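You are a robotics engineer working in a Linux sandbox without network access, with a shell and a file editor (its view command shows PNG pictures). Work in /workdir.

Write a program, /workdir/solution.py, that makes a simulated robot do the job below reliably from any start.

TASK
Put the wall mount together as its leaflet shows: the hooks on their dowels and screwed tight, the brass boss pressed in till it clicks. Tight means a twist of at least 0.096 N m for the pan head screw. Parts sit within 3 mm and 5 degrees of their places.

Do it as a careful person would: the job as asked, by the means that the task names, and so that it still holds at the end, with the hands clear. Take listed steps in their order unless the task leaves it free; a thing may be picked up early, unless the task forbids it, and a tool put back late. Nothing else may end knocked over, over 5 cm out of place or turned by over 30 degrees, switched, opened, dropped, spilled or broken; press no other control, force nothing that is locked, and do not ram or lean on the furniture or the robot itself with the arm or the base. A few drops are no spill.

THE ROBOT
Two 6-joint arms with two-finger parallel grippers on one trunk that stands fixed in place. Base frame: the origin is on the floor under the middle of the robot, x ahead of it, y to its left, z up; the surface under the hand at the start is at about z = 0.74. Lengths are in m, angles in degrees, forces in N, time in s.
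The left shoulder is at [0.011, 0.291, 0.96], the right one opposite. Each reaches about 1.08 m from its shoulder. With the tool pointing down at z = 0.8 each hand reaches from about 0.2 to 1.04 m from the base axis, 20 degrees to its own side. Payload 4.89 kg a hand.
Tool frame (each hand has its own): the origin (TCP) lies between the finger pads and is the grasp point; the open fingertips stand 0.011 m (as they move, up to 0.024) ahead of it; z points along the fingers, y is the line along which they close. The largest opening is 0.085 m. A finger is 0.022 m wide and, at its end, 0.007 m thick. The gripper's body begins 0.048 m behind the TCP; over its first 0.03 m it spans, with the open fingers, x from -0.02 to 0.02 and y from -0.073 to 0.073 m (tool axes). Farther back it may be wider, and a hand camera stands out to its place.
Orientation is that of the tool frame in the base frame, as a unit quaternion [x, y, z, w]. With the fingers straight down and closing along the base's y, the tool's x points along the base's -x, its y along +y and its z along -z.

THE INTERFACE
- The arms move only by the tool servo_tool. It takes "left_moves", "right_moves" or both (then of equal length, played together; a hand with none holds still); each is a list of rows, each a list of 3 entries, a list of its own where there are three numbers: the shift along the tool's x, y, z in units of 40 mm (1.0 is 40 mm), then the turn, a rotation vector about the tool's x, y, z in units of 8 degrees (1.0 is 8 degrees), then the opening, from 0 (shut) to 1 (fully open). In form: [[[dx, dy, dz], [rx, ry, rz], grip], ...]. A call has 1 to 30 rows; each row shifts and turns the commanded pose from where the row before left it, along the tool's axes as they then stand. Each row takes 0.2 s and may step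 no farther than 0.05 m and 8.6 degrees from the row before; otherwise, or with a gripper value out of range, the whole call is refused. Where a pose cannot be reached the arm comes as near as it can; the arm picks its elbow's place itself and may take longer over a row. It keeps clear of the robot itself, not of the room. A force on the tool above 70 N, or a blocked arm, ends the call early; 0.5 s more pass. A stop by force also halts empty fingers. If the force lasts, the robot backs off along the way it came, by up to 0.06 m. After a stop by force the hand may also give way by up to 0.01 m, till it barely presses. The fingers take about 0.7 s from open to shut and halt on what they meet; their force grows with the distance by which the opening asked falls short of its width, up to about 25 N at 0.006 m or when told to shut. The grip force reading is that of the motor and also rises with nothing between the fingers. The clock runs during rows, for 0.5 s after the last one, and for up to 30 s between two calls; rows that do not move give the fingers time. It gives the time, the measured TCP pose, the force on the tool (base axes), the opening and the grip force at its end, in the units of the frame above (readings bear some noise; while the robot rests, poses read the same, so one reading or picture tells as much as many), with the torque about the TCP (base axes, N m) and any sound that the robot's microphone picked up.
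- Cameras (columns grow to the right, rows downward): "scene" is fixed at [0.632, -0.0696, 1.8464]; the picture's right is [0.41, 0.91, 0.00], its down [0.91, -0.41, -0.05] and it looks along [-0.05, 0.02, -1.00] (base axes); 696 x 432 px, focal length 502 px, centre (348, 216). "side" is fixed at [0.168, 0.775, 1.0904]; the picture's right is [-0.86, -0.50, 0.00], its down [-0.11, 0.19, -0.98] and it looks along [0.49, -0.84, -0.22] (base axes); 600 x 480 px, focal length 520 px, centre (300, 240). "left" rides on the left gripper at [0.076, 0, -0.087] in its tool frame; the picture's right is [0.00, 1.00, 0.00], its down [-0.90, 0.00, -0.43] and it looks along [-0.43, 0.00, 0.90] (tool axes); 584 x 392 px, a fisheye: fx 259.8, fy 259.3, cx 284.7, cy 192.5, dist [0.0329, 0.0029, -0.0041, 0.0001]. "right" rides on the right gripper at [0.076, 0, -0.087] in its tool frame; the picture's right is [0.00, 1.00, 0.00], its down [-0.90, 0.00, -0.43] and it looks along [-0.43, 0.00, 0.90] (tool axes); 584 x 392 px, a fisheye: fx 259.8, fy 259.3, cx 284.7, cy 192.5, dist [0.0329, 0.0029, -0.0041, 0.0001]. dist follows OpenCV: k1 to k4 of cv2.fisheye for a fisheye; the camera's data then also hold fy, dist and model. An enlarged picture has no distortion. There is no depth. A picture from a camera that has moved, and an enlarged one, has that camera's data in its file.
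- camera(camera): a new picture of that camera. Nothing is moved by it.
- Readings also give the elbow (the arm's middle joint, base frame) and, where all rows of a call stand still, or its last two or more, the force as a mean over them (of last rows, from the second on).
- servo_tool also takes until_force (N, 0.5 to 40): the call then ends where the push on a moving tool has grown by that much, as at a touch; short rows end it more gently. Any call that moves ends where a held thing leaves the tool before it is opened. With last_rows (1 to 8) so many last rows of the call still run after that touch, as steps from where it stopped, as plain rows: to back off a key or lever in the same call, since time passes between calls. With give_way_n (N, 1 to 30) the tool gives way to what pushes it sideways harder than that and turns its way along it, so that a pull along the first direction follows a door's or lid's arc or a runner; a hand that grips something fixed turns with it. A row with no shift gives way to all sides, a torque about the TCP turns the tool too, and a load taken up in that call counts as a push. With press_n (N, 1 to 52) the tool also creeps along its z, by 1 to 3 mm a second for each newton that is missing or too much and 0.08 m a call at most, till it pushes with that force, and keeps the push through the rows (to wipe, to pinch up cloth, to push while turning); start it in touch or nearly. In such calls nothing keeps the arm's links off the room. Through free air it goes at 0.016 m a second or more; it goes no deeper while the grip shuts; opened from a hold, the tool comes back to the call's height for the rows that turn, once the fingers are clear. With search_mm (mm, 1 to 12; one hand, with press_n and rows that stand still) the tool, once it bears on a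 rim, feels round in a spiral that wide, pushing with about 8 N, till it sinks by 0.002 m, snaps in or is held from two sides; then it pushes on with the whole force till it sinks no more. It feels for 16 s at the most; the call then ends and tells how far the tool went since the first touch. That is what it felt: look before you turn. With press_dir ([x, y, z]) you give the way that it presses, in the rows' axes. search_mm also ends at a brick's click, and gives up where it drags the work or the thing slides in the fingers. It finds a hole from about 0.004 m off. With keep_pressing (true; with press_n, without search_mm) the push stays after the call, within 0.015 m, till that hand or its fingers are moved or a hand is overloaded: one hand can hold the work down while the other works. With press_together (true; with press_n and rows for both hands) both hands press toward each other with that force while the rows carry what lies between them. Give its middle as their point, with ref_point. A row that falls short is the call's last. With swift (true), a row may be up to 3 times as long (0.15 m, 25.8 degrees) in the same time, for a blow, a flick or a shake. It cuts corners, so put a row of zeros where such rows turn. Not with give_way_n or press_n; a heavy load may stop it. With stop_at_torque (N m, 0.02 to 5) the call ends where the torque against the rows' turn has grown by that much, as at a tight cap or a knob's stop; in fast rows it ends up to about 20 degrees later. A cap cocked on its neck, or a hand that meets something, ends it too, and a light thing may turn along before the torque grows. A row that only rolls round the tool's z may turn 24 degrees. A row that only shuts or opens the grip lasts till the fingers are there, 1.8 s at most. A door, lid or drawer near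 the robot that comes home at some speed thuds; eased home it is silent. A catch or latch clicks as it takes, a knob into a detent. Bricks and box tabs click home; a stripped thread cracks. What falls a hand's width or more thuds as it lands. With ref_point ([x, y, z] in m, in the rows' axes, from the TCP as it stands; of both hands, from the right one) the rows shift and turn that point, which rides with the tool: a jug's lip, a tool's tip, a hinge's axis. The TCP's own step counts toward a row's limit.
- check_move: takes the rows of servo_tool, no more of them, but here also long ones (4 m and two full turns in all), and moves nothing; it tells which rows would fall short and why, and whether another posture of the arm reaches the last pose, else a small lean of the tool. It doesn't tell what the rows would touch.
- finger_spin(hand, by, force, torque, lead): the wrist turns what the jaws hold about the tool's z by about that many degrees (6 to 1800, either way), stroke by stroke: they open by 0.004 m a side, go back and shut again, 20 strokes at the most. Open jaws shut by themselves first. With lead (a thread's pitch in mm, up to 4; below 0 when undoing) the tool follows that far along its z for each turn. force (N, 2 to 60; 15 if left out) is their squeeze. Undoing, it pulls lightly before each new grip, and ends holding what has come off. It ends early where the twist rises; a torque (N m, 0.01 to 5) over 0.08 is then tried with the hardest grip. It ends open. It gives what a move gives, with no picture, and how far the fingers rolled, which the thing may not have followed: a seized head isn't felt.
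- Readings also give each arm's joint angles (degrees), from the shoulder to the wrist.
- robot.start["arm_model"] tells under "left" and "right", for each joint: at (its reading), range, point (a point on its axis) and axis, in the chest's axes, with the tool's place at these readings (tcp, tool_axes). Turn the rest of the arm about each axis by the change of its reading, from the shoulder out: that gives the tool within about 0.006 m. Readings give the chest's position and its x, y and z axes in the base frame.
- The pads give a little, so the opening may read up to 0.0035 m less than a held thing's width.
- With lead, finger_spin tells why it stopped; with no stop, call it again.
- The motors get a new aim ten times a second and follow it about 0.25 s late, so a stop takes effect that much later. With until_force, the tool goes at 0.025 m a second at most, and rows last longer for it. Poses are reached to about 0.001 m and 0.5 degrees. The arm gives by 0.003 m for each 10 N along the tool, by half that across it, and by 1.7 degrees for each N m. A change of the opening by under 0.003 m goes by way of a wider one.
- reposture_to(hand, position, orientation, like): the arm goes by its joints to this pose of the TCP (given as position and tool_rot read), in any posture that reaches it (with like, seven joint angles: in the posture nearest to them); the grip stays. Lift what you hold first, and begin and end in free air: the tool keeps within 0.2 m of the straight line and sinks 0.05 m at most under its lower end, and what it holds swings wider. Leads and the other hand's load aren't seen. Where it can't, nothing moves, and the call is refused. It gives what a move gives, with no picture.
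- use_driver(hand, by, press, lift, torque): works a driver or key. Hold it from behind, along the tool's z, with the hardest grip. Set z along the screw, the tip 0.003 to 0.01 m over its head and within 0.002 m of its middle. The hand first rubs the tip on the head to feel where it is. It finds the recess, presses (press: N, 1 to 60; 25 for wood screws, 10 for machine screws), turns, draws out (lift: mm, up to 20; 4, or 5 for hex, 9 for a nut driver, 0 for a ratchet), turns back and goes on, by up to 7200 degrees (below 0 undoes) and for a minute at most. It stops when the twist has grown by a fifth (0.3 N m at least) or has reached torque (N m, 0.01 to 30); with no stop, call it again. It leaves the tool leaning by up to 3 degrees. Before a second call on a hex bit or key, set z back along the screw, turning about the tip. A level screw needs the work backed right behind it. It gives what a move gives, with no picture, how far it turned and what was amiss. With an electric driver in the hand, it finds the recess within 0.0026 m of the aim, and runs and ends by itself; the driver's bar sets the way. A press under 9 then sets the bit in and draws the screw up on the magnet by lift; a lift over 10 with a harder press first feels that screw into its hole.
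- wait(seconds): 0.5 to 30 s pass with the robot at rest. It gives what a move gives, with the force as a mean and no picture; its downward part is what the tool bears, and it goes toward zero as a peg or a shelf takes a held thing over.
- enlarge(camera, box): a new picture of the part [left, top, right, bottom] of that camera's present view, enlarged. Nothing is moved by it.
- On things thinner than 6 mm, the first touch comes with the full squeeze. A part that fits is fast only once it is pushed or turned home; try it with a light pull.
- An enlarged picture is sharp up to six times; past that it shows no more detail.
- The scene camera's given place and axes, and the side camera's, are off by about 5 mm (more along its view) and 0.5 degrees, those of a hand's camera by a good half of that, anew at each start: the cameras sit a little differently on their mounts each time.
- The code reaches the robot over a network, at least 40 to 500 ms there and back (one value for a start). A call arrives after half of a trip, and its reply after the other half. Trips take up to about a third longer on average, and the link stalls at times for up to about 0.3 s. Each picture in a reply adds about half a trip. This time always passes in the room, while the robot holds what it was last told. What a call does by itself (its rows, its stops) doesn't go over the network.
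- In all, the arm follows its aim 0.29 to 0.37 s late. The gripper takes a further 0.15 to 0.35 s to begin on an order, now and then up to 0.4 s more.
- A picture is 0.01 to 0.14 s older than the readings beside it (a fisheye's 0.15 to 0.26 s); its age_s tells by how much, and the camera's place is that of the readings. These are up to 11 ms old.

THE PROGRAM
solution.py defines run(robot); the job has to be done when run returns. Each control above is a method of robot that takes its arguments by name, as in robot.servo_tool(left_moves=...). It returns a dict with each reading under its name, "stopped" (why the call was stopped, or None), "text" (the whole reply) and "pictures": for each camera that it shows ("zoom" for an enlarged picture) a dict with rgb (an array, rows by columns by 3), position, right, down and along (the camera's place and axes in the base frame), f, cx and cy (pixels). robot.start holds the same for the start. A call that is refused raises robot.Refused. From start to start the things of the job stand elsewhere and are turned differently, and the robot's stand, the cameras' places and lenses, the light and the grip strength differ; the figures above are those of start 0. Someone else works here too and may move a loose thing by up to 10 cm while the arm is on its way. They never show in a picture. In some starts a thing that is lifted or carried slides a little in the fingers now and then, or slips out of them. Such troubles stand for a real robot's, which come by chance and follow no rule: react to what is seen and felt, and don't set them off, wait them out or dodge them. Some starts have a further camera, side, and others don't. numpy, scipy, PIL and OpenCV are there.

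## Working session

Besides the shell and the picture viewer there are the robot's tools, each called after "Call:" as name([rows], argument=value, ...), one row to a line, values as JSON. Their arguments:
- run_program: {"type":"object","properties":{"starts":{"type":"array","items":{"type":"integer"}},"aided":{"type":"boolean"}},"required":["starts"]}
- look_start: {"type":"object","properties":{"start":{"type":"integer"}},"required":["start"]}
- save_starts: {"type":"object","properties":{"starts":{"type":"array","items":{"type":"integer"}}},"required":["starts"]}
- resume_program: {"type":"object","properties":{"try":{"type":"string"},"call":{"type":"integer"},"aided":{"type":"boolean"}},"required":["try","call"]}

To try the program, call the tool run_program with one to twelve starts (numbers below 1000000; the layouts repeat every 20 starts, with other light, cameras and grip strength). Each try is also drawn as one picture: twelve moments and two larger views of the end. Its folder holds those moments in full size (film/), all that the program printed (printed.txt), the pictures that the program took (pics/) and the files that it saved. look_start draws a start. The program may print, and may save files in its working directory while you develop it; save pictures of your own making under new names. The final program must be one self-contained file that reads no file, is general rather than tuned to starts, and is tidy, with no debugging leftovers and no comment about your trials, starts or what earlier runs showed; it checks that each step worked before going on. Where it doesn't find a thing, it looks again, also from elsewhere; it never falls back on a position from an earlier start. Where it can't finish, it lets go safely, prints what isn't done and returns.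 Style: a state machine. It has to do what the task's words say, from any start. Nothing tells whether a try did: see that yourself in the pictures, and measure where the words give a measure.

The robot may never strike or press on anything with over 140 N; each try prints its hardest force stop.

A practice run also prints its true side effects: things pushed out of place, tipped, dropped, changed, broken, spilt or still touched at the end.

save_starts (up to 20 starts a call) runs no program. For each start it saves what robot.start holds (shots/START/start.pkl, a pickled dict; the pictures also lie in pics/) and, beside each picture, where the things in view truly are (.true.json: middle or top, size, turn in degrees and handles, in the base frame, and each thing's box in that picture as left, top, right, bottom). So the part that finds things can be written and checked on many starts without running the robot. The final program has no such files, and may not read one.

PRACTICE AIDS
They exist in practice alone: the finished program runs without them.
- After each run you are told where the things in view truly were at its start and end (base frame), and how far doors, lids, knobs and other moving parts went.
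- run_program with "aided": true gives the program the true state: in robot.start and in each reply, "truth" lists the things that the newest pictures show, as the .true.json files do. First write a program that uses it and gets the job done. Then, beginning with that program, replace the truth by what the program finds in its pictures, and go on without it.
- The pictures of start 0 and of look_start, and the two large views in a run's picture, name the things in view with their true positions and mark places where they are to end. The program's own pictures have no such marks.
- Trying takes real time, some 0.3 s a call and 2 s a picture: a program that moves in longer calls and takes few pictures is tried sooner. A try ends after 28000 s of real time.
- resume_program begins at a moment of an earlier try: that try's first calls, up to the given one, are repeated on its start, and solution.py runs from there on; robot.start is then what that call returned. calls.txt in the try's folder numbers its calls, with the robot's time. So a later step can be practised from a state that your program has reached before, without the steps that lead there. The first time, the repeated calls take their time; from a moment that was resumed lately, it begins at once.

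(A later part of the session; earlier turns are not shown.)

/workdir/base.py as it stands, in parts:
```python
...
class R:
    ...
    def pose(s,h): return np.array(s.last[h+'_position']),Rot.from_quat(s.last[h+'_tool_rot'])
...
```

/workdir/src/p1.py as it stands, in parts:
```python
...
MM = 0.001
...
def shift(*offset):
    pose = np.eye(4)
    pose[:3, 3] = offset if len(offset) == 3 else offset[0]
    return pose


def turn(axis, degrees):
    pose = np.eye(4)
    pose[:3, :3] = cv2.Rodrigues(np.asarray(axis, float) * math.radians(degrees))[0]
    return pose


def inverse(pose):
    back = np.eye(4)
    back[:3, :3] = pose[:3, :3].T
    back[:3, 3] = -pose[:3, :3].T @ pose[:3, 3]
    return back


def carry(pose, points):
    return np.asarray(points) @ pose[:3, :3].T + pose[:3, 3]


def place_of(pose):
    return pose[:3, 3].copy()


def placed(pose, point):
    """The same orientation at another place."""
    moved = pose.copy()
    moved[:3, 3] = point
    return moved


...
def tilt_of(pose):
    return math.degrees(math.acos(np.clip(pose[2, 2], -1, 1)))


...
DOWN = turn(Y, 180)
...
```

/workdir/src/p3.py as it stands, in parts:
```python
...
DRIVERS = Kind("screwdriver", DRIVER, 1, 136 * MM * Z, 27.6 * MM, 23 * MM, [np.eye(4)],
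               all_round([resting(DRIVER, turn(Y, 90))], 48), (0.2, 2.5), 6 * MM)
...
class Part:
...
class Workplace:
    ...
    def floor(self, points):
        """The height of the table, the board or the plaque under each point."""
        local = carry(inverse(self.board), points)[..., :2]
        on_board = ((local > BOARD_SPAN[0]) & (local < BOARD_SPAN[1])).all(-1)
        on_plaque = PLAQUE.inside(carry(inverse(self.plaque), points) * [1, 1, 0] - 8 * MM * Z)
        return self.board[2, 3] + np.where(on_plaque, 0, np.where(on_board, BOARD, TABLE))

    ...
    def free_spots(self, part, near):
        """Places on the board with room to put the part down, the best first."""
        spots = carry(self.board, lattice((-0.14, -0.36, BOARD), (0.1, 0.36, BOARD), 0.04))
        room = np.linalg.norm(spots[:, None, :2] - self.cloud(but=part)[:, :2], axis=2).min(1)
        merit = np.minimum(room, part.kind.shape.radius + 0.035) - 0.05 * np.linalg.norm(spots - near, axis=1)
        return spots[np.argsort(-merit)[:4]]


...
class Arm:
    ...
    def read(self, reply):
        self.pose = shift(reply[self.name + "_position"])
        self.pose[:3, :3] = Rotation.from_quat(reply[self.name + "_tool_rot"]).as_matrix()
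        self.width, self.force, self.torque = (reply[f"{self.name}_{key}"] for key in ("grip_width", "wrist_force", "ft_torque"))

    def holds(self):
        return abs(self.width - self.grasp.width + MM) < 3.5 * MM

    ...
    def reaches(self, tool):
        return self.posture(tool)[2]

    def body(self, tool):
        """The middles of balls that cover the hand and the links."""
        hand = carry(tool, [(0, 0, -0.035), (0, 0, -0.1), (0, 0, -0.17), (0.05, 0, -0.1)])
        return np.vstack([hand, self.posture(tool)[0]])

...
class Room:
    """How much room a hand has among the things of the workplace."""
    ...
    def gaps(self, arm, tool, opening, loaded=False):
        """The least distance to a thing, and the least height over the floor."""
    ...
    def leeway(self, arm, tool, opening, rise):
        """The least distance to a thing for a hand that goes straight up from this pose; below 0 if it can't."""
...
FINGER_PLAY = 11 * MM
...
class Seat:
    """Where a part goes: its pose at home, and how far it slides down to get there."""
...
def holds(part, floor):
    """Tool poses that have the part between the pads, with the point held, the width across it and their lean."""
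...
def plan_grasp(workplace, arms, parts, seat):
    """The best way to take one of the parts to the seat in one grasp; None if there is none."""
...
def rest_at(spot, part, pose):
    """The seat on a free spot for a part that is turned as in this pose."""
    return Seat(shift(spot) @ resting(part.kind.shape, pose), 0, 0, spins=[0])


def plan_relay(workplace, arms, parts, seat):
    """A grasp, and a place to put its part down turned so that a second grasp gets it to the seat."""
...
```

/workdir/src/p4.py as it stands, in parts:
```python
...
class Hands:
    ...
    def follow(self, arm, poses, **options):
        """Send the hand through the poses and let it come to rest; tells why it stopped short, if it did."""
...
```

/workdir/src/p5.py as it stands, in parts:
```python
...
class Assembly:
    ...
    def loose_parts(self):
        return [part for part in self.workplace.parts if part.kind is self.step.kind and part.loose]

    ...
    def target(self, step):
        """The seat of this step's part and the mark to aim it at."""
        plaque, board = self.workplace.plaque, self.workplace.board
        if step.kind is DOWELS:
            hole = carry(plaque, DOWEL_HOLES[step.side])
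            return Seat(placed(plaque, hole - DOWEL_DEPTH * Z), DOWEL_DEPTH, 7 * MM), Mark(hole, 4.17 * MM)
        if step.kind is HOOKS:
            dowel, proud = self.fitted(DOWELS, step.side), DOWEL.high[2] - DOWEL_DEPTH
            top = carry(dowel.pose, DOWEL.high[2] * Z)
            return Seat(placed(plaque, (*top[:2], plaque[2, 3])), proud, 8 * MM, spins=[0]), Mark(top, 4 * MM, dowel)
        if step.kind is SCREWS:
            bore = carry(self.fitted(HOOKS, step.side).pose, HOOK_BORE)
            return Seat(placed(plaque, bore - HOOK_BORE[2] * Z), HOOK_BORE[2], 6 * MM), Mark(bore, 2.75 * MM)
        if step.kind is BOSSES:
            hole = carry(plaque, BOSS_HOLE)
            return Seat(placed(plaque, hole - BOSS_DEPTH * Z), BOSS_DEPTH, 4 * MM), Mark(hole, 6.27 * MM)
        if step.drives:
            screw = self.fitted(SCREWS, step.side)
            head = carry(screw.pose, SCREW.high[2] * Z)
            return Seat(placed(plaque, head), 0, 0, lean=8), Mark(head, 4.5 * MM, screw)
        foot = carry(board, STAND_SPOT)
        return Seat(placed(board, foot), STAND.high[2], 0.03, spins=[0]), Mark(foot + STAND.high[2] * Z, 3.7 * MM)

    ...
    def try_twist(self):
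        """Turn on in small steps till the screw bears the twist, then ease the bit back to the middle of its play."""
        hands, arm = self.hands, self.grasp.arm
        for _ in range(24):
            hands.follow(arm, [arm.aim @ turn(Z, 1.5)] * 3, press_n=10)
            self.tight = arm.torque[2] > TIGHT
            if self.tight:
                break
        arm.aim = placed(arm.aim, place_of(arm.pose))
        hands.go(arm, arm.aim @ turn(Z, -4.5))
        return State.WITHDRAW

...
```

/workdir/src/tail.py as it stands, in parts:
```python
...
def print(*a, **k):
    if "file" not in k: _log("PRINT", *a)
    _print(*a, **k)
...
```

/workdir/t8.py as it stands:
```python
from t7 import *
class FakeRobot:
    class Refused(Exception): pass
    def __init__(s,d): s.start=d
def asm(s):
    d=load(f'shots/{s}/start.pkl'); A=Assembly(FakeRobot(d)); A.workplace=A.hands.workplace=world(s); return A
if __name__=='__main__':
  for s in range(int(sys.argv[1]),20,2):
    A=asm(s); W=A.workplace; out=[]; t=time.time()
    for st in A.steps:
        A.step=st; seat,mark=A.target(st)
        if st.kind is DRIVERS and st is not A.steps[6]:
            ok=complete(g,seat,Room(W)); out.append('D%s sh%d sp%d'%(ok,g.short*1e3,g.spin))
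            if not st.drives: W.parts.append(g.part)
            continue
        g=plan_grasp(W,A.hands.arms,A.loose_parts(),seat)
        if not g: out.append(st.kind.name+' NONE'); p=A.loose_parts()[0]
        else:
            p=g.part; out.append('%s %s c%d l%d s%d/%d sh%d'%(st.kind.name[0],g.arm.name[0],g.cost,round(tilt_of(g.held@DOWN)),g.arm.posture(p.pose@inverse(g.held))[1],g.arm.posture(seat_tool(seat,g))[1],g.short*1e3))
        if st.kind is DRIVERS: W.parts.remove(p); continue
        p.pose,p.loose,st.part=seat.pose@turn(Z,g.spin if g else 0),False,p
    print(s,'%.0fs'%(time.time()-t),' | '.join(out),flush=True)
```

```bash
cd /workdir && python3 sm.py 012 | grep -E "DRI|=====" | cut -c1-330; for s in 1 10 16 17; do echo == $s; awk '/== TRY_TWIST/,/== NEXT_STEP/' runs/013_start$s/log.txt | grep -E "servo_|truth \[\('screw|twist|fit " | cut -c1-250 | sed 's/{.press_n.: 10}//' ; done | head -150
```

```text
===== runs/012_start6
 381 left screw: APP PIC AIM(0.52 d1 r1) DRI h0.6 593 826 221!twist has  WIT h0.7
 564 right screw: AIM(0.48 d3 r1+) DRI h0.5 539 735 525!twist has  WIT h0.5
===== runs/012_start8
 300 left screw: APP PIC AIM(0.57 d1 r1) DRI h0.6 744 818 300!twist has  WIT h0.5
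 460 right screw: AIM(0.55 d4 r1) DRI h0.5 452 763 584!twist has  WIT h1.0
===== runs/012_start9
 311 left screw: APP PIC AIM(0.58 d1 r1) DRI h0.5 0!bit has fo WIT h0.5 [[the bit has found no recess]] REC AIM(0.55 d1 r0) DRI h1.2 596 940 199!twist has  WIT h0.5
 555 right screw: AIM(0.61 d4 r2) DRI h0.8 562 729 620!twist has  WIT h0.7
===== runs/012_start10
===== runs/012_start12
 344 left screw: APP PIC AIM(0.57 d2 r1) DRI h0.5 662 854 389!twist has  WIT h0.5
 536 right screw: AIM(0.44 d4 r0+) DRI h0.6 0!bit has fo WIT h0.4 [[the bit has found no recess]] REC AIM(0.65 d2 r1) DRI h1.1 802 546!bit has fo WIT h0.8 [[the bit has found no recess]] REC AIM(0.64 d2 r0) DRI h0.6 340!twist has  WIT h1.2
===== runs/012_start13
 301 left screw: APP PIC AIM(0.55 d2 r1) DRI h0.4 503 904 436!twist has  WIT h1.0
 490 right screw: AIM(0.58 d5 r2) DRI h0.5 530 928 413!twist has  WIT h1.4
===== runs/012_start14
 269 left screw: APP PIC AIM(0.56 d1 r0) DRI h0.4 632 776 528!twist has  WIT h1.0
 449 right screw: AIM(0.61 d2 r1) DRI h0.5 381!bit has fo WIT h1.4 [[the bit has found no recess]] REC AIM(0.56 d3 r1) DRI h0.6 624 916 509!twist has  WIT h0.4
===== runs/012_start15
 332 left screw: APP PIC AIM(0.59 d2 r1) DRI h0.6 539 341 734 70!twist has  WIT h0.9
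 536 right screw: AIM(0.32 d4 r2+) DRI h0.8 631 640 396!twist has  WIT h0.6
== 1
 529.4     #253 servo_ r n4  at [-42.6  72.5 149. ] F[-1.  -0.1 10.5] T[-0.06  0.17  0.03] w27.4 
 530.9     #254 servo_ r n4  at [-42.3  72.7 149.1] F[-1.  -0.8  7.5] T[-0.06  0.11  0.01] w27.4 
 532.5     #255 servo_ r n4  at [-42.   72.9 149.1] F[-0.7  0.  10. ] T[-0.07  0.16  0.04] w27.4 
 534.0     #256 servo_ r n4  at [-43.   73.2 149. ] F[-1.1 -1.1  9.1] T[-0.08  0.14  0.01] w27.4 
 535.6     #257 servo_ r n4  at [-42.9  73.5 149. ] F[-0.7  0.4  8.5] T[-0.08  0.11  0.05] w27.4 
 537.2     #258 servo_ r n4  at [-42.1  72.8 148.9] F[-1.  -1.4  8.9] T[-0.08  0.18  0.  ] w27.4 
 538.8     #259 servo_ r n4  at [-43.1  72.9 149.1] F[-1.4 -1.   9.6] T[-0.09  0.16  0.01] w27.4 
 540.3     #260 servo_ r n4  at [-42.5  73.  149. ] F[-1.1 -0.2  9.8] T[0.05 0.19 0.22] w27.4 
 541.5     #261 servo_ r n2  at [-42.2  72.4 148.8] F[-0.3  0.  10. ] T[ 0.05  0.15 -0.01] w27.4 
 541.5 twist True
 541.5       truth [('screw', [-41.0, 72.0, 3.0], 112.0, 0), ('screw', [-41.0, -72.0, 14.0], 16.0, 0), ('screwdriver', [-42.0, 72.0, 99.0], -160.0, 0), ('plaque', [-1.0, 0.0, -9.0], -90.0, 0)]
 547.7     #263 servo_ r n26  at [-42.5  72.2 150.4] F[0.5 0.  0.2] T[ 0.01 -0.03 -0.02] w27.4 
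 551.3       truth [('screw', [-41.0, 72.0, 3.0], 112.0, 0), ('screw', [-41.0, -72.0, 14.0], 17.0, 0), ('screwdriver', [-42.0, 72.0, 100.0], -160.0, 0), ('plaque', [-1.0, 0.0, -9.0], -90.0, 0)]
 553.6     #268 servo_ r n6  at [-42.8  73.4 166.3] F[-0.4  0.  -0.7] T[0.   0.04 0.  ] w27.4 
 553.6       fit fit_seated SCREW [71, 72] 0.55 seen 1.00 at [-40.87  72.   -12.73] d [ 1.32  0.   -0.75] dr [0.28 0.68 0.  ]
 730.2     #289 servo_ r n4  at [-47.4 -72.7 148.3] F[-0.8  0.4  8.1] T[0.   0.13 0.01] w27.4 
 731.8     #290 servo_ r n4  at [-47.3 -72.5 148.3] F[-1.4 -0.2  8.6] T[-0.04  0.07  0.05] w27.4 
 733.4     #291 servo_ r n4  at [-47.6 -71.9 148.2] F[-1.5 -1.1  8.5] T[-0.04  0.08  0.01] w27.4 
 734.9     #292 servo_ r n4  at [-46.9 -71.8 148.1] F[-1.9 -0.9  7.6] T[-0.02  0.27  0.04] w27.4 
 736.5     #293 servo_ r n4  at [-47.5 -71.8 148.2] F[-2.   0.3  8.8] T[-0.03  0.2   0.03] w27.4 
 738.0     #294 servo_ r n4  at [-47.5 -72.8 148.1] F[-2.4  1.   8.6] T[0.09 0.23 0.3 ] w27.4 
 739.2     #295 servo_ r n2  at [-46.9 -71.8 148.2] F[-1.6 -0.1 11.2] T[-0.05  0.22 -0.01] w27.4 
 739.2 twist True
 739.2       truth [('screw', [-41.0, 72.0, 3.0], 112.0, 0), ('screw', [-41.0, -72.0, 3.0], 1.0, 0), ('screwdriver', [-45.0, -72.0, 99.0], 179.0, 2), ('plaque', [-1.0, 0.0, -9.0], -90.0, 0)]
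 745.4     #297 servo_ r n26  at [-48.1 -72.1 150.6] F[ 0.6  0.4 -0.5] T[ 0.01 -0.03 -0.02] w27.4 
 749.0       truth [('screw', [-41.0, 72.0, 3.0], 112.0, 0), ('screw', [-41.0, -72.0, 3.0], 1.0, 0), ('screwdriver', [-46.0, -72.0, 101.0], 179.0, 3), ('plaque', [-1.0, 0.0, -9.0], -90.0, 0)]
 751.2     #302 servo_ r n6  at [-48.3 -71.2 166.1] F[-0.6 -1.2 -0.3] T[-0.01  0.    0.01] w27.4 
 751.2       fit fit_seated SCREW [79, 80] 0.60 seen 1.00 at [-40.52 -71.61 -12.35] d [-1.67  0.02 -0.2 ] dr [ 0.97  0.39 -0.  ]
== 10
 571.0     #262 servo_ r n4  at [-42.1  71.8 151.2] F[-1.  -0.4  8.4] T[-0.09  0.11 -0.01] w27.6 
 572.7     #263 servo_ r n4  at [-42.   71.9 151.2] F[-0.9 -1.2  8.5] T[-0.04  0.11  0.02] w27.6 
 574.3     #264 servo_ r n4  at [-42.   71.9 151.2] F[-1.6 -0.6  9.4] T[-0.07  0.13  0.01] w27.6 
 576.0     #265 servo_ r n4  at [-41.6  72.4 151.1] F[ 0.  -0.4  7.9] T[-0.02  0.03  0.  ] w27.6 
 577.6     #266 servo_ r n4  at [-42.   72.3 151.1] F[ 0.2 -0.5 10.3] T[-0.02  0.05 -0.01] w27.6 
 579.2     #267 servo_ r n4  at [-41.3  72.5 151. ] F[-0.3  1.2  7.3] T[-0.04  0.03  0.01] w27.6 
 580.9     #268 servo_ r n4  at [-41.8  72.4 151. ] F[ 0.1 -0.7  8.5] T[-0.05  0.02  0.05] w27.6 
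 582.5     #269 servo_ r n4  at [-41.2  71.9 151. ] F[-0.7 -0.9 10.4] T[-0.08  0.05  0.09] w27.6 
 584.2     #270 servo_ r n4  at [-41.2  71.9 151. ] F[-0.6 -1.6  8.1] T[ 0.01 -0.04  0.43] w27.6 
 585.4     #271 servo_ r n2  at [-41.7  71.8 151. ] F[ 0.8 -0.7  9.3] T[-0.02  0.01 -0.04] w27.6 
 585.4 twist True
 585.4       truth [('screw', [-41.0, 73.0, 4.0], 131.0, 0), ('screw', [-41.0, -71.0, 15.0], -61.0, 0), ('screwdriver', [-42.0, 72.0, 100.0], -52.0, 1), ('plaque', [-1.0, 1.0, -8.0], -90.0, 0)]
 591.7     #273 servo_ r n26  at [-41.7  71.9 151.9] F[ 0.4 -0.2 -1. ] T[-0.02 -0.02 -0.01] w27.6 
 595.2       truth [('screw', [-41.0, 73.0, 4.0], 131.0, 0), ('screw', [-41.0, -71.0, 15.0], -61.0, 0), ('screwdriver', [-42.0, 72.0, 101.0], -51.0, 0), ('plaque', [-1.0, 1.0, -8.0], -90.0, 0)]
 597.5     #278 servo_ r n6  at [-42.5  71.7 168.5] F[ 0.1  0.4 -0.4] T[ 0.02 -0.02 -0.01] w27.6 
 597.5       fit fit_seated SCREW [71, 72] 0.42 seen 1.00 at [-40.96  73.82 -10.99] d [ 1.04  1.6  -0.04] dr [ 0.58 -0.09  0.  ]
 769.1     #296 servo_ r n4  at [-46.6 -72.4 151. ] F[-0.8  0.  10.1] T[0.06 0.13 0.02] w27.6 
 770.7     #297 servo_ r n4  at [-46.5 -72.6 151. ] F[-0.9 -0.3  8.6] T[0.05 0.11 0.02] w27.6 
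 772.4     #298 servo_ r n4  at [-46.4 -72.7 150.9] F[-1.3  0.9  8. ] T[0.08 0.15 0.06] w27.6 
 774.0     #299 servo_ r n4  at [-46.5 -71.7 151. ] F[-2.   0.2  9.5] T[-0.04  0.13 -0.03] w27.6 
 775.7     #300 servo_ r n4  at [-46.6 -72.  151. ] F[-2.3  0.8  8.5] T[0.05 0.26 0.03] w27.6 
 777.3     #301 servo_ r n4  at [-46.9 -72.  151. ] F[-2.7 -0.7  8.3] T[-0.01  0.28  0.07] w27.6 
 779.0     #302 servo_ r n4  at [-47.3 -72.2 150.9] F[-2.1  0.3  9.7] T[0.   0.27 0.38] w27.6 
 780.2     #303 servo_ r n2  at [-46.5 -72.  150.9] F[-1.6  0.7 10.2] T[0.03 0.24 0.04] w27.6 
 780.2 twist True
 780.2       truth [('screw', [-39.0, 72.0, 4.0], 130.0, 0), ('screw', [-41.0, -72.0, 4.0], -80.0, 0), ('screwdriver', [-44.0, -72.0, 100.0], -173.0, 2), ('plaque', [0.0, 0.0, -8.0], -91.0, 0)]
 786.5     #305 servo_ r n26  at [-47.1 -71.7 152.8] F[ 0.3 -0.9 -0.5] T[0.   0.03 0.03] w27.6 
 790.0       truth [('screw', [-39.0, 72.0, 4.0], 130.0, 0), ('screw', [-41.0, -72.0, 4.0], -80.0, 0), ('screwdriver', [-45.0, -72.0, 102.0], -172.0, 3), ('plaque', [0.0, 0.0, -8.0], -91.0, 0)]
 792.2     #310 servo_ r n6  at [-47.6 -71.  169.1] F[ 0.1  0.3 -0.5] T[-0.03 -0.04  0.03] w27.6 
 792.2       fit fit_seated SCREW [79, 80] 0.51 seen 1.00 at [-41.21 -70.18 -10.37] d [0.61 0.71 0.4 ] dr [-0.14  0.53  0.  ]
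== 16
 436.7     #179 servo_ r n4  at [-41.5  70.4 150.3] F[-1.6 -0.2  9.5] T[-0.02  0.16  0.03] w27.7 
 438.2     #180 servo_ r n4  at [-41.3  70.1 150.3] F[-1.3 -0.3  7.4] T[-0.01  0.18  0.  ] w27.7 
 439.8     #181 servo_ r n4  at [-41.8  69.9 150.3] F[-1.2  1.   8.6] T[0.01 0.07 0.02] w27.7 
 441.4     #182 servo_ r n4  at [-41.   70.2 150.3] F[-0.5  0.   8.1] T[0.04 0.11 0.04] w27.7 
 443.0     #183 servo_ r n4  at [-41.6  70.2 150.3] F[-1.2 -0.9  9.6] T[-0.1  -0.02  0.06] w27.7 
 444.6     #184 servo_ r n4  at [-41.3  70.4 150.3] F[-1.3 -0.7  8.7] T[-0.04  0.01  0.29] w27.7 
 445.7     #185 servo_ r n2  at [-41.9  70.9 150.3] F[-0.1 -0.1 10.8] T[ 0.06  0.   -0.03] w27.7 
 445.7 twist True
 445.7       truth [('screw', [-41.0, 71.0, 2.0], 146.0, 0), ('screw', [-41.0, -73.0, 13.0], 118.0, 0), ('screwdriver', [-41.0, 72.0, 98.0], -36.0, 1), ('plaque', [-1.0, -1.0, -10.0], -90.0, 0)]
 451.9     #187 servo_ r n26  at [-42.1  69.3 150.6] F[-0.2  0.5 -2.2] T[ 0.13 -0.02 -0.03] w27.7 
 455.3       truth [('screw', [-41.0, 71.0, 2.0], 146.0, 0), ('screw', [-41.0, -73.0, 13.0], 118.0, 0), ('screwdriver', [-41.0, 71.0, 98.0], -36.0, 0), ('plaque', [-1.0, -1.0, -10.0], -90.0, 0)]
 457.5     #192 servo_ r n6  at [-42.1  70.1 167.1] F[ 0.4  0.  -0.7] T[ 0.04 -0.02  0.03] w27.7 
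 457.5       fit fit_seated SCREW [67, 68] 0.65 seen 1.00 at [-42.76  71.38 -12.25] d [-3.13  0.01 -0.06] dr [0.28 0.48 0.  ]
 650.8     #211 servo_ r n4  at [-49.5 -71.8 149.8] F[-1.9 -0.2  9. ] T[-0.1   0.08  0.01] w27.7 
 652.4     #212 servo_ r n4  at [-49.1 -72.3 149.6] F[-1.1 -1.   7. ] T[0.   0.05 0.02] w27.7 
 654.0     #213 servo_ r n4  at [-48.3 -72.3 149.5] F[-1.1 -0.8  8.8] T[-0.17  0.08  0.  ] w27.7 
 655.6     #214 servo_ r n4  at [-48.8 -73.  149.4] F[-0.6 -1.2  8.4] T[-0.16  0.07  0.  ] w27.7 
 657.1     #215 servo_ r n4  at [-49.5 -73.6 149.8] F[-0.4 -1.6  9.5] T[-0.11 -0.02  0.  ] w27.7 
 658.7     #216 servo_ r n4  at [-48.3 -73.6 149.8] F[-1.1 -1.1  7.9] T[-0.19  0.04 -0.02] w27.7 
 660.3     #217 servo_ r n4  at [-48.6 -73.2 149.8] F[-1.  -2.1  9.5] T[-0.41  0.12  0.01] w27.7 
 661.9     #218 servo_ r n4  at [-48.9 -72.6 149.5] F[-1.5 -2.8 10.3] T[-0.38  0.07  0.2 ] w27.7 
 663.0     #219 servo_ r n2  at [-49.3 -72.6 149.4] F[-0.7 -2.3 10.9] T[-0.21  0.01 -0.04] w27.7 
 663.0 twist True
 663.0       truth [('screw', [-40.0, 71.0, 2.0], 146.0, 0), ('screw', [-41.0, -73.0, 2.0], 101.0, 0), ('screwdriver', [-45.0, -73.0, 98.0], -81.0, 3), ('plaque', [-1.0, -1.0, -10.0], -91.0, 0)]
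 669.3     #221 servo_ r n26  at [-48.7 -72.4 151.6] F[ 0.2 -0.6 -1. ] T[0.04 0.   0.01] w27.7 
 672.6       truth [('screw', [-40.0, 71.0, 2.0], 146.0, 0), ('screw', [-41.0, -73.0, 2.0], 101.0, 0), ('screwdriver', [-45.0, -72.0, 100.0], -81.0, 2), ('plaque', [-1.0, -1.0, -10.0], -91.0, 0)]
 674.8     #226 servo_ r n6  at [-48.7 -72.4 167.6] F[ 0.1 -0.4  0. ] T[-0.01 -0.02 -0.02] w27.7 
 674.8       fit fit_seated SCREW [75, 76] 0.65 seen 1.00 at [-42.65 -72.3  -12.77] d [-2.44  0.54 -0.25] dr [0.05 0.37 0.  ]
== 17
 940.4     #324 servo_ r n4  at [-41.1  72.2 150.5] F[-0.9 -1.1  8.1] T[-0.07  0.17  0.  ] w27.5 
 942.3     #325 servo_ r n4  at [-40.7  72.2 150.5] F[-1.5  0.   9.2] T[-0.08  0.2  -0.01] w27.5 
 944.3     #326 servo_ r n4  at [-40.7  72.1 150.5] F[-2.  -0.7  9.5] T[-0.07  0.26 -0.02] w27.5 
 946.2     #327 servo_ r n4  at [-40.2  72.1 150.6] F[-2.5 -0.3  9.7] T[-0.05  0.31  0.  ] w27.5 
 948.1     #328 servo_ r n4  at [-41.6  72.2 150.6] F[-1.9 -0.3  8.3] T[-0.05  0.22  0.03] w27.5 
 950.0     #329 servo_ r n4  at [-40.7  72.  150.4] F[-1.6 -0.1 10.3] T[-0.08  0.37  0.03] w27.5 
 951.8     #330 servo_ r n4  at [-41.1  72.1 150.4] F[-1.9 -0.2 11. ] T[-0.07  0.36  0.2 ] w27.5 
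 953.2     #331 servo_ r n2  at [-40.7  71.9 150.4] F[-2.6 -1.5  8.5] T[-0.06  0.28  0.01] w27.5 
 953.2 twist True
 953.2       truth [('screw', [-41.0, -71.0, 13.0], -75.0, 0), ('screw', [-40.0, 73.0, 2.0], 115.0, 0), ('screwdriver', [-40.0, 73.0, 98.0], -156.0, 0), ('plaque', [-1.0, 1.0, -10.0], -90.0, 0)]
 960.2     #333 servo_ r n26  at [-40.9  71.3 150.8] F[ 0.1  0.2 -0.5] T[ 0.02  0.05 -0.02] w27.5 
 964.6       truth [('screw', [-41.0, -71.0, 13.0], -75.0, 0), ('screw', [-40.0, 73.0, 2.0], 115.0, 0), ('screwdriver', [-40.0, 73.0, 98.0], -156.0, 1), ('plaque', [0.0, 1.0, -10.0], -91.0, 0)]
 967.6     #338 servo_ r n6  at [-41.7  71.6 167.1] F[-0.5  0.3 -1.6] T[-0.02 -0.03 -0.01] w27.5 
 967.6       fit fit_seated SCREW [98, 99] 0.57 seen 1.00 at [-38.82  74.07 -11.84] d [2.81 2.79 0.11] dr [ 0.34  0.45 -0.  ]
1157.5     #359 servo_ r n4  at [-44.3 -72.  149.8] F[-0.9  1.   9. ] T[ 0.    0.06 -0.01] w27.5 
1159.3     #360 servo_ r n4  at [-44.2 -71.9 149.8] F[-0.5 -0.5  9.5] T[-0.04  0.11  0.  ] w27.5 
1161.1     #361 servo_ r n4  at [-43.9 -71.8 149.8] F[-0.7 -0.9 11.4] T[-0.08  0.14  0.01] w27.5 
1163.0     #362 servo_ r n4  at [-43.9 -72.7 149.9] F[-0.9 -0.5  8.6] T[-0.06  0.1   0.02] w27.5 
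1164.9     #363 servo_ r n4  at [-43.7 -72.2 149.7] F[-0.6 -1.3  8.5] T[-0.16  0.14  0.03] w27.5 
1166.7     #364 servo_ r n4  at [-43.8 -72.  149.7] F[-1.1 -1.7  8.3] T[-0.15  0.15  0.04] w27.5 
1168.5     #365 servo_ r n4  at [-43.8 -72.5 149.7] F[-0.9 -0.8  9.2] T[-0.15  0.1   0.  ] w27.5 
1170.4     #366 servo_ r n4  at [-44.  -72.6 150. ] F[-1.3 -1.   9.1] T[-0.2   0.12  0.43] w27.5 
1171.8     #367 servo_ r n2  at [-43.9 -72.3 150. ] F[-1.7 -2.7  9.2] T[-0.12  0.1  -0.01] w27.5 
1171.8 twist True
1171.8       truth [('screw', [-41.0, -71.0, 2.0], -105.0, 0), ('screw', [-39.0, 73.0, 2.0], 115.0, 0), ('screwdriver', [-43.0, -72.0, 98.0], -107.0, 2), ('plaque', [0.0, 1.0, -10.0], -91.0, 0)]
1178.7     #369 servo_ r n26  at [-44.9 -72.3 150.7] F[ 1.3 -1.2 -1.3] T[ 0.02 -0.1  -0.02] w27.5 
1183.2       truth [('screw', [-41.0, -71.0, 2.0], -105.0, 0), ('screw', [-39.0, 73.0, 2.0], 115.0, 0), ('screwdriver', [-44.0, -71.0, 99.0], -107.0, 2), ('plaque', [0.0, 1.0, -10.0], -91.0, 0)]
1186.1     #374 servo_ r n6  at [-43.9 -71.6 167.7] F[-0.6  0.3 -0.1] T[-0.04 -0.02  0.  ] w27.5 
1186.1       fit fit_seated SCREW [106, 107] 0.60 seen 1.00 at [-40.01 -70.29 -12.13] d [-0.37  1.93 -0.16] dr [0.33 0.69 0.  ]
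```

```bash
cd /workdir && for s in 1 10 16 17; do echo == $s; grep -B2 -E "== TRY_TWIST" runs/013_start$s/log.txt | cut -c1-250 | grep -v "== TRY\|^--" | sed "s/{'hand.*0.2}//"; done; cat runs/013_start1/calls.txt | grep -n use_driver | head -3
```

```text
== 1
 527.5     #251 use_dr r n0  at [-42.6  72.1 149. ] F[0.7 0.3 0.7] T[ 0.07  0.06 -0.13] w27.4 {'stopped': 'the twist has grown', 'turned': 314.0}
 527.5       truth [('screw', [-41.0, 72.0, 3.0], 112.0, 0), ('screw', [-41.0, -72.0, 14.0], 16.0, 0), ('screwdriver', [-42.0, 72.0, 99.0], -152.0, 1), ('plaque', [-1.0, 0.0, -9.0], -90.0, 0)]
 728.4     #287 use_dr r n0  at [-47.5 -73.  148.3] F[0.1 0.6 0.5] T[ 0.03  0.07 -0.03] w27.4 {'stopped': 'the twist has grown', 'turned': 530.0}
 728.4       truth [('screw', [-41.0, 72.0, 3.0], 112.0, 0), ('screw', [-41.0, -72.0, 3.0], 1.0, 0), ('screwdriver', [-45.0, -73.0, 99.0], -176.0, 3), ('plaque', [-1.0, 0.0, -9.0], -90.0, 0)]
== 10
 569.1     #260 use_dr r n0  at [-42.1  71.9 151.2] F[-1.5  0.5  1.9] T[ 0.03 -0.01 -0.03] w27.6 {'stopped': 'the twist has grown', 'turned': 772.0}
 569.1       truth [('screw', [-41.0, 73.0, 4.0], 131.0, 0), ('screw', [-41.0, -71.0, 15.0], -61.0, 0), ('screwdriver', [-42.0, 72.0, 100.0], -43.0, 1), ('plaque', [-1.0, 1.0, -8.0], -90.0, 0)]
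 767.2     #294 use_dr r n0  at [-46.5 -72.1 151. ] F[0.  0.3 1.5] T[ 0.08 -0.05 -0.01] w27.6 {'stopped': 'the twist has grown', 'turned': 502.0}
 767.2       truth [('screw', [-40.0, 72.0, 4.0], 130.0, 0), ('screw', [-41.0, -72.0, 4.0], -80.0, 0), ('screwdriver', [-45.0, -72.0, 100.0], -167.0, 2), ('plaque', [0.0, 0.0, -8.0], -91.0, 0)]
== 16
 434.9     #177 use_dr r n0  at [-42.5  69.9 150.5] F[-0.8  0.8  1.2] T[0.05 0.04 0.01] w27.7 {'stopped': 'the twist has grown', 'turned': 572.0}
 434.9       truth [('screw', [-41.0, 71.0, 2.0], 146.0, 0), ('screw', [-41.0, -73.0, 13.0], 118.0, 0), ('screwdriver', [-42.0, 71.0, 98.0], -31.0, 0), ('plaque', [-1.0, -1.0, -10.0], -90.0, 0)]
 648.9     #209 use_dr r n0  at [-50.7 -72.  149.6] F[-0.2  0.6  1.2] T[ 0.07 -0.04 -0.03] w27.7 {'stopped': 'the twist has grown', 'turned': 49.0}
 648.9       truth [('screw', [-40.0, 71.0, 2.0], 146.0, 0), ('screw', [-41.0, -73.0, 2.0], 101.0, 0), ('screwdriver', [-46.0, -72.0, 98.0], -74.0, 3), ('plaque', [-1.0, -1.0, -10.0], -91.0, 0)]
== 17
 937.7     #322 use_dr r n0  at [-41.   72.3 150.6] F[-0.5  0.3 -0.6] T[-0.01  0.01  0.  ] w27.5 {'stopped': 'the twist has grown', 'turned': 283.0}
 937.7       truth [('screw', [-41.0, -71.0, 13.0], -75.0, 0), ('screw', [-40.0, 73.0, 2.0], 115.0, 0), ('screwdriver', [-41.0, 73.0, 98.0], -150.0, 0), ('plaque', [-1.0, 1.0, -10.0], -90.0, 0)]
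1154.8     #357 use_dr r n0  at [-44.2 -72.  149.8] F[-0.2 -0.2 -0.4] T[ 0.   -0.05  0.  ] w27.5 {'stopped': 'the twist has grown', 'turned': 643.0}
1154.8       truth [('screw', [-41.0, -71.0, 2.0], -105.0, 0), ('screw', [-39.0, 73.0, 2.0], 115.0, 0), ('screwdriver', [-43.0, -71.0, 98.0], -99.0, 2), ('plaque', [0.0, 1.0, -10.0], -91.0, 0)]
249:249 454.0 s use_driver
250:250 503.7 s use_driver
251:251 527.5 s use_driver
```

```bash
cd /workdir && python3 - <<'EOF'
s=open('src/p5.py').read()
s=s.replace("Seat(placed(plaque, head), 0, 0, lean=8)","Seat(placed(plaque, head), 0, 0, lean=4)")
s=s.replace("""        for _ in range(24):
            hands.follow(arm, [arm.aim @ turn(Z, 1.5)] * 3, press_n=10)""","""        for _ in range(36):
            hands.follow(arm, [arm.aim @ turn(Z, 1)] * 3, press_n=10)""")
open('src/p5.py','w').write(s)
EOF
cat > t9.py <<'EOF'
from t8 import *
rng=np.random.default_rng(int(sys.argv[1]))
for trial in range(int(sys.argv[2])):
  for idx in [int(a) for a in sys.argv[3].split(',')]:
    s=int(rng.integers(20)); A=asm(s); W=A.workplace
    for st in A.steps[:idx]:
        A.step=st
        if st.kind is DRIVERS: st.part=1; continue
        p=A.loose_parts()[0]; p.pose,p.loose,st.part=A.target(st)[0].pose,False,p
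    st=A.step=A.steps[idx]; seat,mark=A.target(st); p=A.loose_parts()[0]; W.parts.remove(p); K=st.kind
    cloud=W.cloud()
    while True:
        spot=carry(W.board,(rng.uniform(-.16,.1),rng.uniform(-.35,.35),0)); spot[2]=W.floor(spot)
        k=int(rng.integers(len(K.fallen))); pose=shift(spot)@K.fallen[k]; body=carry(pose,K.shape.cloud)
        if np.ptp(W.floor(body))==0 and np.linalg.norm(body[::3,None]-cloud[cloud[:,2]>spot[2]+.002],axis=2).min()>.003: break
    p.pose=pose; W.parts.append(p); t=time.time()
    g=plan_grasp(W,A.hands.arms,[p],seat); how='direct'
    if not g:
        try: g,rest=plan_relay(W,A.hands.arms,[p],seat); how='relay'
        except Mishap: how='NONE'
    print(s,K.name,'at',((spot-place_of(W.board))*1e3).round(),'axis',pose[:3,2].round(2),how,'%.0fs'%(time.time()-t), '' if not g else '%s cost %d lean %d seatlean %d short %d'%(g.arm.name,g.cost,tilt_of(p.pose@inverse(g.held)@DOWN),tilt_of(g.held@DOWN),g.short*1e3),flush=True)
EOF
(timeout 550 python3 t9.py 0 12 1,5 > /tmp/a0.txt 2>&1 &) ; timeout 550 python3 t9.py 1 8 3,9,6 > /tmp/a1.txt 2>&1; sleep 5; sort -k2,2 /tmp/a0.txt /tmp/a1.txt
```

```text
0 boss at [-109.  347.  -19.] axis [0.5  0.29 0.82] NONE 154s 
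10 boss at [-123.  152.  -19.] axis [ 0.  0. -1.] NONE 36s 
16 boss at [-153.  177.  -19.] axis [-0.5  -0.29  0.82] direct 8s left cost 69 lean 7 seatlean 27 short 4
17 boss at [  8. 154.   0.] axis [0.57 0.   0.82] direct 5s left cost 76 lean 7 seatlean 27 short 4
17 boss at [ 15. 293. -19.] axis [0.57 0.   0.82] direct 3s left cost 72 lean 7 seatlean 27 short 4
19 boss at [ -26. -269.  -19.] axis [-0.5   0.29  0.82] direct 2s right cost 75 lean 14 seatlean 19 short 2
19 boss at [ -30. -296.  -19.] axis [-0.29 -0.5   0.82] direct 6s right cost 71 lean 7 seatlean 27 short 4
19 boss at [ 37. -98.   0.] axis [ 0.5  -0.29  0.82] direct 4s right cost 76 lean 14 seatlean 19 short 2
0 dowel at [-128.  119.  -19.] axis [0. 1. 0.] direct 4s left cost 156 lean 37 seatlean 52 short 6
10 dowel at [30. 31.  0.] axis [-0.26  0.97  0.  ] direct 2s left cost 180 lean 30 seatlean 59 short 8
17 dowel at [ -90. -321.  -19.] axis [-0.26  0.97  0.  ] NONE 104s 
19 dowel at [ 95. 130. -19.] axis [-0.97  0.26  0.  ] NONE 80s 
7 dowel at [-151.  161.  -19.] axis [-0.87  0.5   0.  ] direct 4s left cost 154 lean 30 seatlean 59 short 8
7 dowel at [-34. 273. -19.] axis [0.71 0.71 0.  ] direct 3s left cost 157 lean 37 seatlean 52 short 6
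1 hook at [ 62. 253. -19.] axis [ 0.87 -0.5   0.  ] relay 6s left cost 38 lean 0 seatlean 90 short 0
11 hook at [  88. -242.  -19.] axis [-0.87 -0.5   0.  ] relay 1s right cost 31 lean 0 seatlean 90 short 0
14 hook at [ -5. 292. -19.] axis [-0. -1.  0.] direct 1s left cost 172 lean 37 seatlean 52 short 6
19 hook at [-121.  -12.  -19.] axis [-0.87  0.5   0.  ] direct 1s left cost 158 lean 37 seatlean 52 short 0
2 hook at [ -88. -238.  -19.] axis [-0.77  0.64  0.  ] direct 1s left cost 162 lean 37 seatlean 52 short 0
3 hook at [  85. -209.  -19.] axis [ 0.34 -0.94  0.  ] relay 2s left cost 58 lean 7 seatlean 97 short 0
7 hook at [  5. -84.   0.] axis [ 0.94 -0.34  0.  ] direct 1s right cost 185 lean 44 seatlean 45 short 0
9 hook at [  87. -249.  -19.] axis [0. 1. 0.] direct 0s right cost 176 lean 37 seatlean 52 short 6
1 screw at [ 51. 289. -19.] axis [1.   0.   0.08] direct 0s left cost 134 lean 29 seatlean 55 short 0
11 screw at [  52. -348.  -19.] axis [ 0.86 -0.5   0.08] NONE 24s 
12 screw at [  0. -81.   0.] axis [-0.96  0.26  0.08] NONE 72s 
13 screw at [28. 18.  0.] axis [0.7  0.7  0.08] NONE 75s 
16 screw at [-82. -54. -19.] axis [-0.7   0.7   0.08] direct 1s left cost 161 lean 52 seatlean 32 short 0
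1 screwdriver at [-128.  164.  -19.] axis [-0.38 -0.92  0.  ] NONE 19s 
12 screwdriver at [  49. -216.  -19.] axis [-0.99  0.13  0.  ] NONE 18s 
12 screwdriver at [-59. 204. -19.] axis [-0.97 -0.26  0.  ] NONE 20s 
16 screwdriver at [-74. 202. -19.] axis [-0.99 -0.13  0.  ] NONE 16s 
19 screwdriver at [  55. -235.  -19.] axis [0.71 0.71 0.  ] NONE 13s 
4 screwdriver at [ 41. 204. -19.] axis [ 0.97 -0.26  0.  ] NONE 25s 
5 screwdriver at [-43. 320. -19.] axis [-0.13  0.99  0.  ] NONE 17s 
8 screwdriver at [  6. 214. -19.] axis [ 0.97 -0.26  0.  ] NONE 18s 
```

```bash
cd /workdir && cat > t10.py <<'EOF'
from t8 import *
def setup(s,idx,at,axis):
    A=asm(s); W=A.workplace
    for st in A.steps[:idx]:
        A.step=st
        if st.kind is DRIVERS: st.part=1; continue
        p=A.loose_parts()[0]; p.pose,p.loose,st.part=A.target(st)[0].pose,False,p
    st=A.step=A.steps[idx]; seat,mark=A.target(st); p=A.loose_parts()[0]; K=st.kind
    rest=min(K.fallen,key=lambda r:np.linalg.norm(r[:3,2]-axis)); spot=carry(W.board,np.array(at)*MM); spot[2]=W.floor(spot); p.pose=shift(spot)@rest
    return A,W,p,seat
if __name__=='__main__':
  for s,idx,at,axis in ((13,5,(28,18,0),(.7,.7,.08)),(19,1,(95,130,0),(-.97,.26,0)),(17,1,(-90,-321,0),(-.26,.97,0)),(0,9,(-109,347,0),(.5,.29,.82))):
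    A,W,p,seat=setup(s,idx,at,axis); room=Room(W)
    print('==',p.kind.name,at)
    for tool,point,width,lean in holds(p,W.floor(p.middle)):
        if lean<=15: print(lean,tool[:3,0].round(2),[a.reaches(tool) for a in A.hands.arms],[round(room.leeway(a,tool,width+FINGER_PLAY,.045)*1e3,1) for a in A.hands.arms],np.array(room.gaps(A.hands.arms[0],tool,width+FINGER_PLAY))*1e3)
    for spot in W.free_spots(p,p.middle):
        t=time.time()
        print((spot-place_of(W.board))*1e3,[bool(plan_grasp(W,A.hands.arms,[Part(p.kind,rest_at(spot,p,turn(Z,h)@p.pose).pose)],seat)) for h in range(0,360,45)],[bool(plan_grasp(W,A.hands.arms,[p],rest_at(spot,p,turn(Z,h)@p.pose))) for h in range(0,360,45)],round(time.time()-t),flush=True)
EOF
timeout 560 python3 t10.py
```

```text
== screw (28, 18, 0)
15.0 [-0.68 -0.68 -0.26] [np.True_, np.True_] [-1000.0, -1000.0] [0.   0.99]
7.5 [-0.7  -0.7  -0.13] [np.True_, np.True_] [-1000.0, -1000.0] [0.   0.99]
0.0 [-0.71 -0.71  0.  ] [np.True_, np.True_] [-1000.0, -1000.0] [0.   0.99]
7.5 [-0.7  -0.7   0.13] [np.True_, np.True_] [-1000.0, -1000.0] [0.   0.99]
15.0 [-0.68 -0.68  0.26] [np.True_, np.True_] [-1000.0, -1000.0] [0.   0.99]
15.0 [ 0.68  0.68 -0.26] [np.True_, np.True_] [-1000.0, -1000.0] [0.   0.99]
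7.5 [ 0.7   0.7  -0.13] [np.True_, np.True_] [-1000.0, -1000.0] [0.   0.99]
0.0 [0.71 0.71 0.  ] [np.True_, np.True_] [-1000.0, -1000.0] [0.   0.99]
7.5 [0.7  0.7  0.13] [np.True_, np.True_] [-1000.0, -1000.0] [0.   0.99]
15.0 [0.68 0.68 0.26] [np.True_, np.True_] [-1000.0, -1000.0] [0.   0.99]
[-140.    -0.   -18.7] [True, True, True, True, True, True, True, True] [False, False, False, False, False, False, False, False] 17
[-140.    40.   -18.7] [True, True, True, True, True, True, True, True] [False, False, False, False, False, False, False, False] 14
[-140.   -40.   -18.7] [True, True, True, True, True, True, True, True] [False, False, False, False, False, False, False, False] 16
[-140.    80.   -18.7] [True, True, True, True, True, True, True, True] [False, False, False, False, False, False, False, False] 17
== dowel (95, 130, 0)
15.0 [ 0.93 -0.25 -0.26] [False, np.False_] [-1000.0, -1000.0] [  0.   -12.06]
7.5 [ 0.96 -0.26 -0.13] [False, np.False_] [-1000.0, -1000.0] [0.   0.95]
0.0 [ 0.97 -0.26  0.  ] [False, np.False_] [-1000.0, -1000.0] [0.   0.95]
7.5 [ 0.96 -0.26  0.13] [False, np.True_] [-1000.0, -1000.0] [0.   0.95]
15.0 [ 0.93 -0.25  0.26] [False, np.True_] [-1000.0, -1000.0] [0.   0.94]
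15.0 [-0.93  0.25 -0.26] [np.True_, np.True_] [-1000.0, -1000.0] [0.   0.94]
7.5 [-0.96  0.26 -0.13] [np.True_, np.True_] [-1000.0, -1000.0] [0.   0.95]
0.0 [-0.97  0.26  0.  ] [np.True_, np.False_] [-1000.0, -1000.0] [0.   0.95]
7.5 [-0.96  0.26  0.13] [np.True_, np.False_] [-1000.0, -1000.0] [0.   0.95]
15.0 [-0.93  0.25  0.26] [np.True_, np.False_] [-1000.0, -1000.0] [  0.   -12.06]
[ 60.  240.  -18.7] [True, True, True, True, False, True, True, True] [False, False, False, False, False, False, False, False] 22
[100.  240.  -18.7] [True, True, True, False, False, True, True, True] [False, False, False, False, False, False, False, False] 18
[ 20.  240.  -18.7] [True, True, True, True, True, True, True, True] [False, False, False, False, False, False, False, False] 24
[100.  280.  -18.7] [True, True, True, True, False, True, True, True] [False, False, False, False, False, False, False, False] 18
== dowel (-90, -321, 0)
15.0 [ 0.25 -0.93 -0.26] [np.False_, np.True_] [-1000.0, -1000.0] [0.   0.94]
7.5 [ 0.26 -0.96 -0.13] [np.False_, np.True_] [-1000.0, -1000.0] [0.   0.95]
0.0 [ 0.26 -0.97  0.  ] [np.False_, np.True_] [-1000.0, -1000.0] [0.   0.95]
7.5 [ 0.26 -0.96  0.13] [np.True_, np.True_] [-1000.0, -1000.0] [0.   0.95]
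15.0 [ 0.25 -0.93  0.26] [np.True_, np.True_] [-1000.0, -1000.0] [0.   0.94]
15.0 [-0.25  0.93 -0.26] [np.True_, np.True_] [-1000.0, -1000.0] [0.   0.94]
7.5 [-0.26  0.96 -0.13] [np.True_, np.True_] [-1000.0, -1000.0] [0.   0.95]
0.0 [-0.26  0.97  0.  ] [np.False_, np.True_] [-1000.0, -1000.0] [0.   0.95]
7.5 [-0.26  0.96  0.13] [np.False_, np.True_] [-1000.0, -1000.0] [0.   0.95]
15.0 [-0.25  0.93  0.26] [np.False_, np.True_] [-1000.0, -1000.0] [0.   0.94]
[-140.  -200.   -18.7] [True, True, True, True, True, True, True, True] [False, False, False, False, False, False, False, False] 24
[-140.  -280.   -18.7] [True, True, True, True, True, True, True, True] [False, False, False, False, False, False, False, False] 23
[ -20.  -320.   -18.7] [True, True, True, True, False, False, False, False] [False, False, False, False, False, False, False, False] 16
[-140.  -160.   -18.7] [True, True, True, True, True, True, True, True] [False, False, False, False, False, False, False, False] 29
== boss (-109, 347, 0)
15.0 [-0.84 -0.48 -0.26] [np.True_, np.True_] [np.float64(0.4), np.float64(0.4)] [0.35 9.03]
7.5 [-0.86 -0.5  -0.13] [np.True_, np.True_] [-1000.0, -1000.0] [0.   9.07]
0.0 [-0.87 -0.5   0.  ] [np.True_, np.True_] [-1000.0, -1000.0] [0.   9.08]
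7.5 [-0.86 -0.5   0.13] [np.True_, np.False_] [-1000.0, -1000.0] [0.   9.07]
15.0 [-0.84 -0.48  0.26] [np.True_, np.False_] [-1000.0, -1000.0] [0.   9.03]
15.0 [ 0.84  0.48 -0.26] [np.True_, np.False_] [-1000.0, -1000.0] [0.   9.03]
7.5 [ 0.86  0.5  -0.13] [np.True_, np.False_] [-1000.0, -1000.0] [0.   9.07]
0.0 [0.87 0.5  0.  ] [np.True_, np.True_] [-1000.0, -1000.0] [0.   9.08]
7.5 [0.86 0.5  0.13] [np.True_, np.True_] [-1000.0, -1000.0] [0.   9.07]
15.0 [0.84 0.48 0.26] [np.True_, np.True_] [np.float64(0.4), np.float64(0.4)] [0.35 9.03]
[-20.  360.  -18.7] [True, True, True, True, True, True, True, True] [False, False, False, False, False, False, False, False] 46
[-140.   360.   -18.7] [False, False, True, True, False, False, False, True] [False, False, False, False, False, False, False, False] 23
[-20.  320.  -18.7] [True, True, True, True, True, True, True, True] [False, False, False, False, False, False, False, False] 45
[ 20.  360.  -18.7] [True, True, True, True, True, True, True, True] [False, False, False, False, False, False, False, False] 43
```

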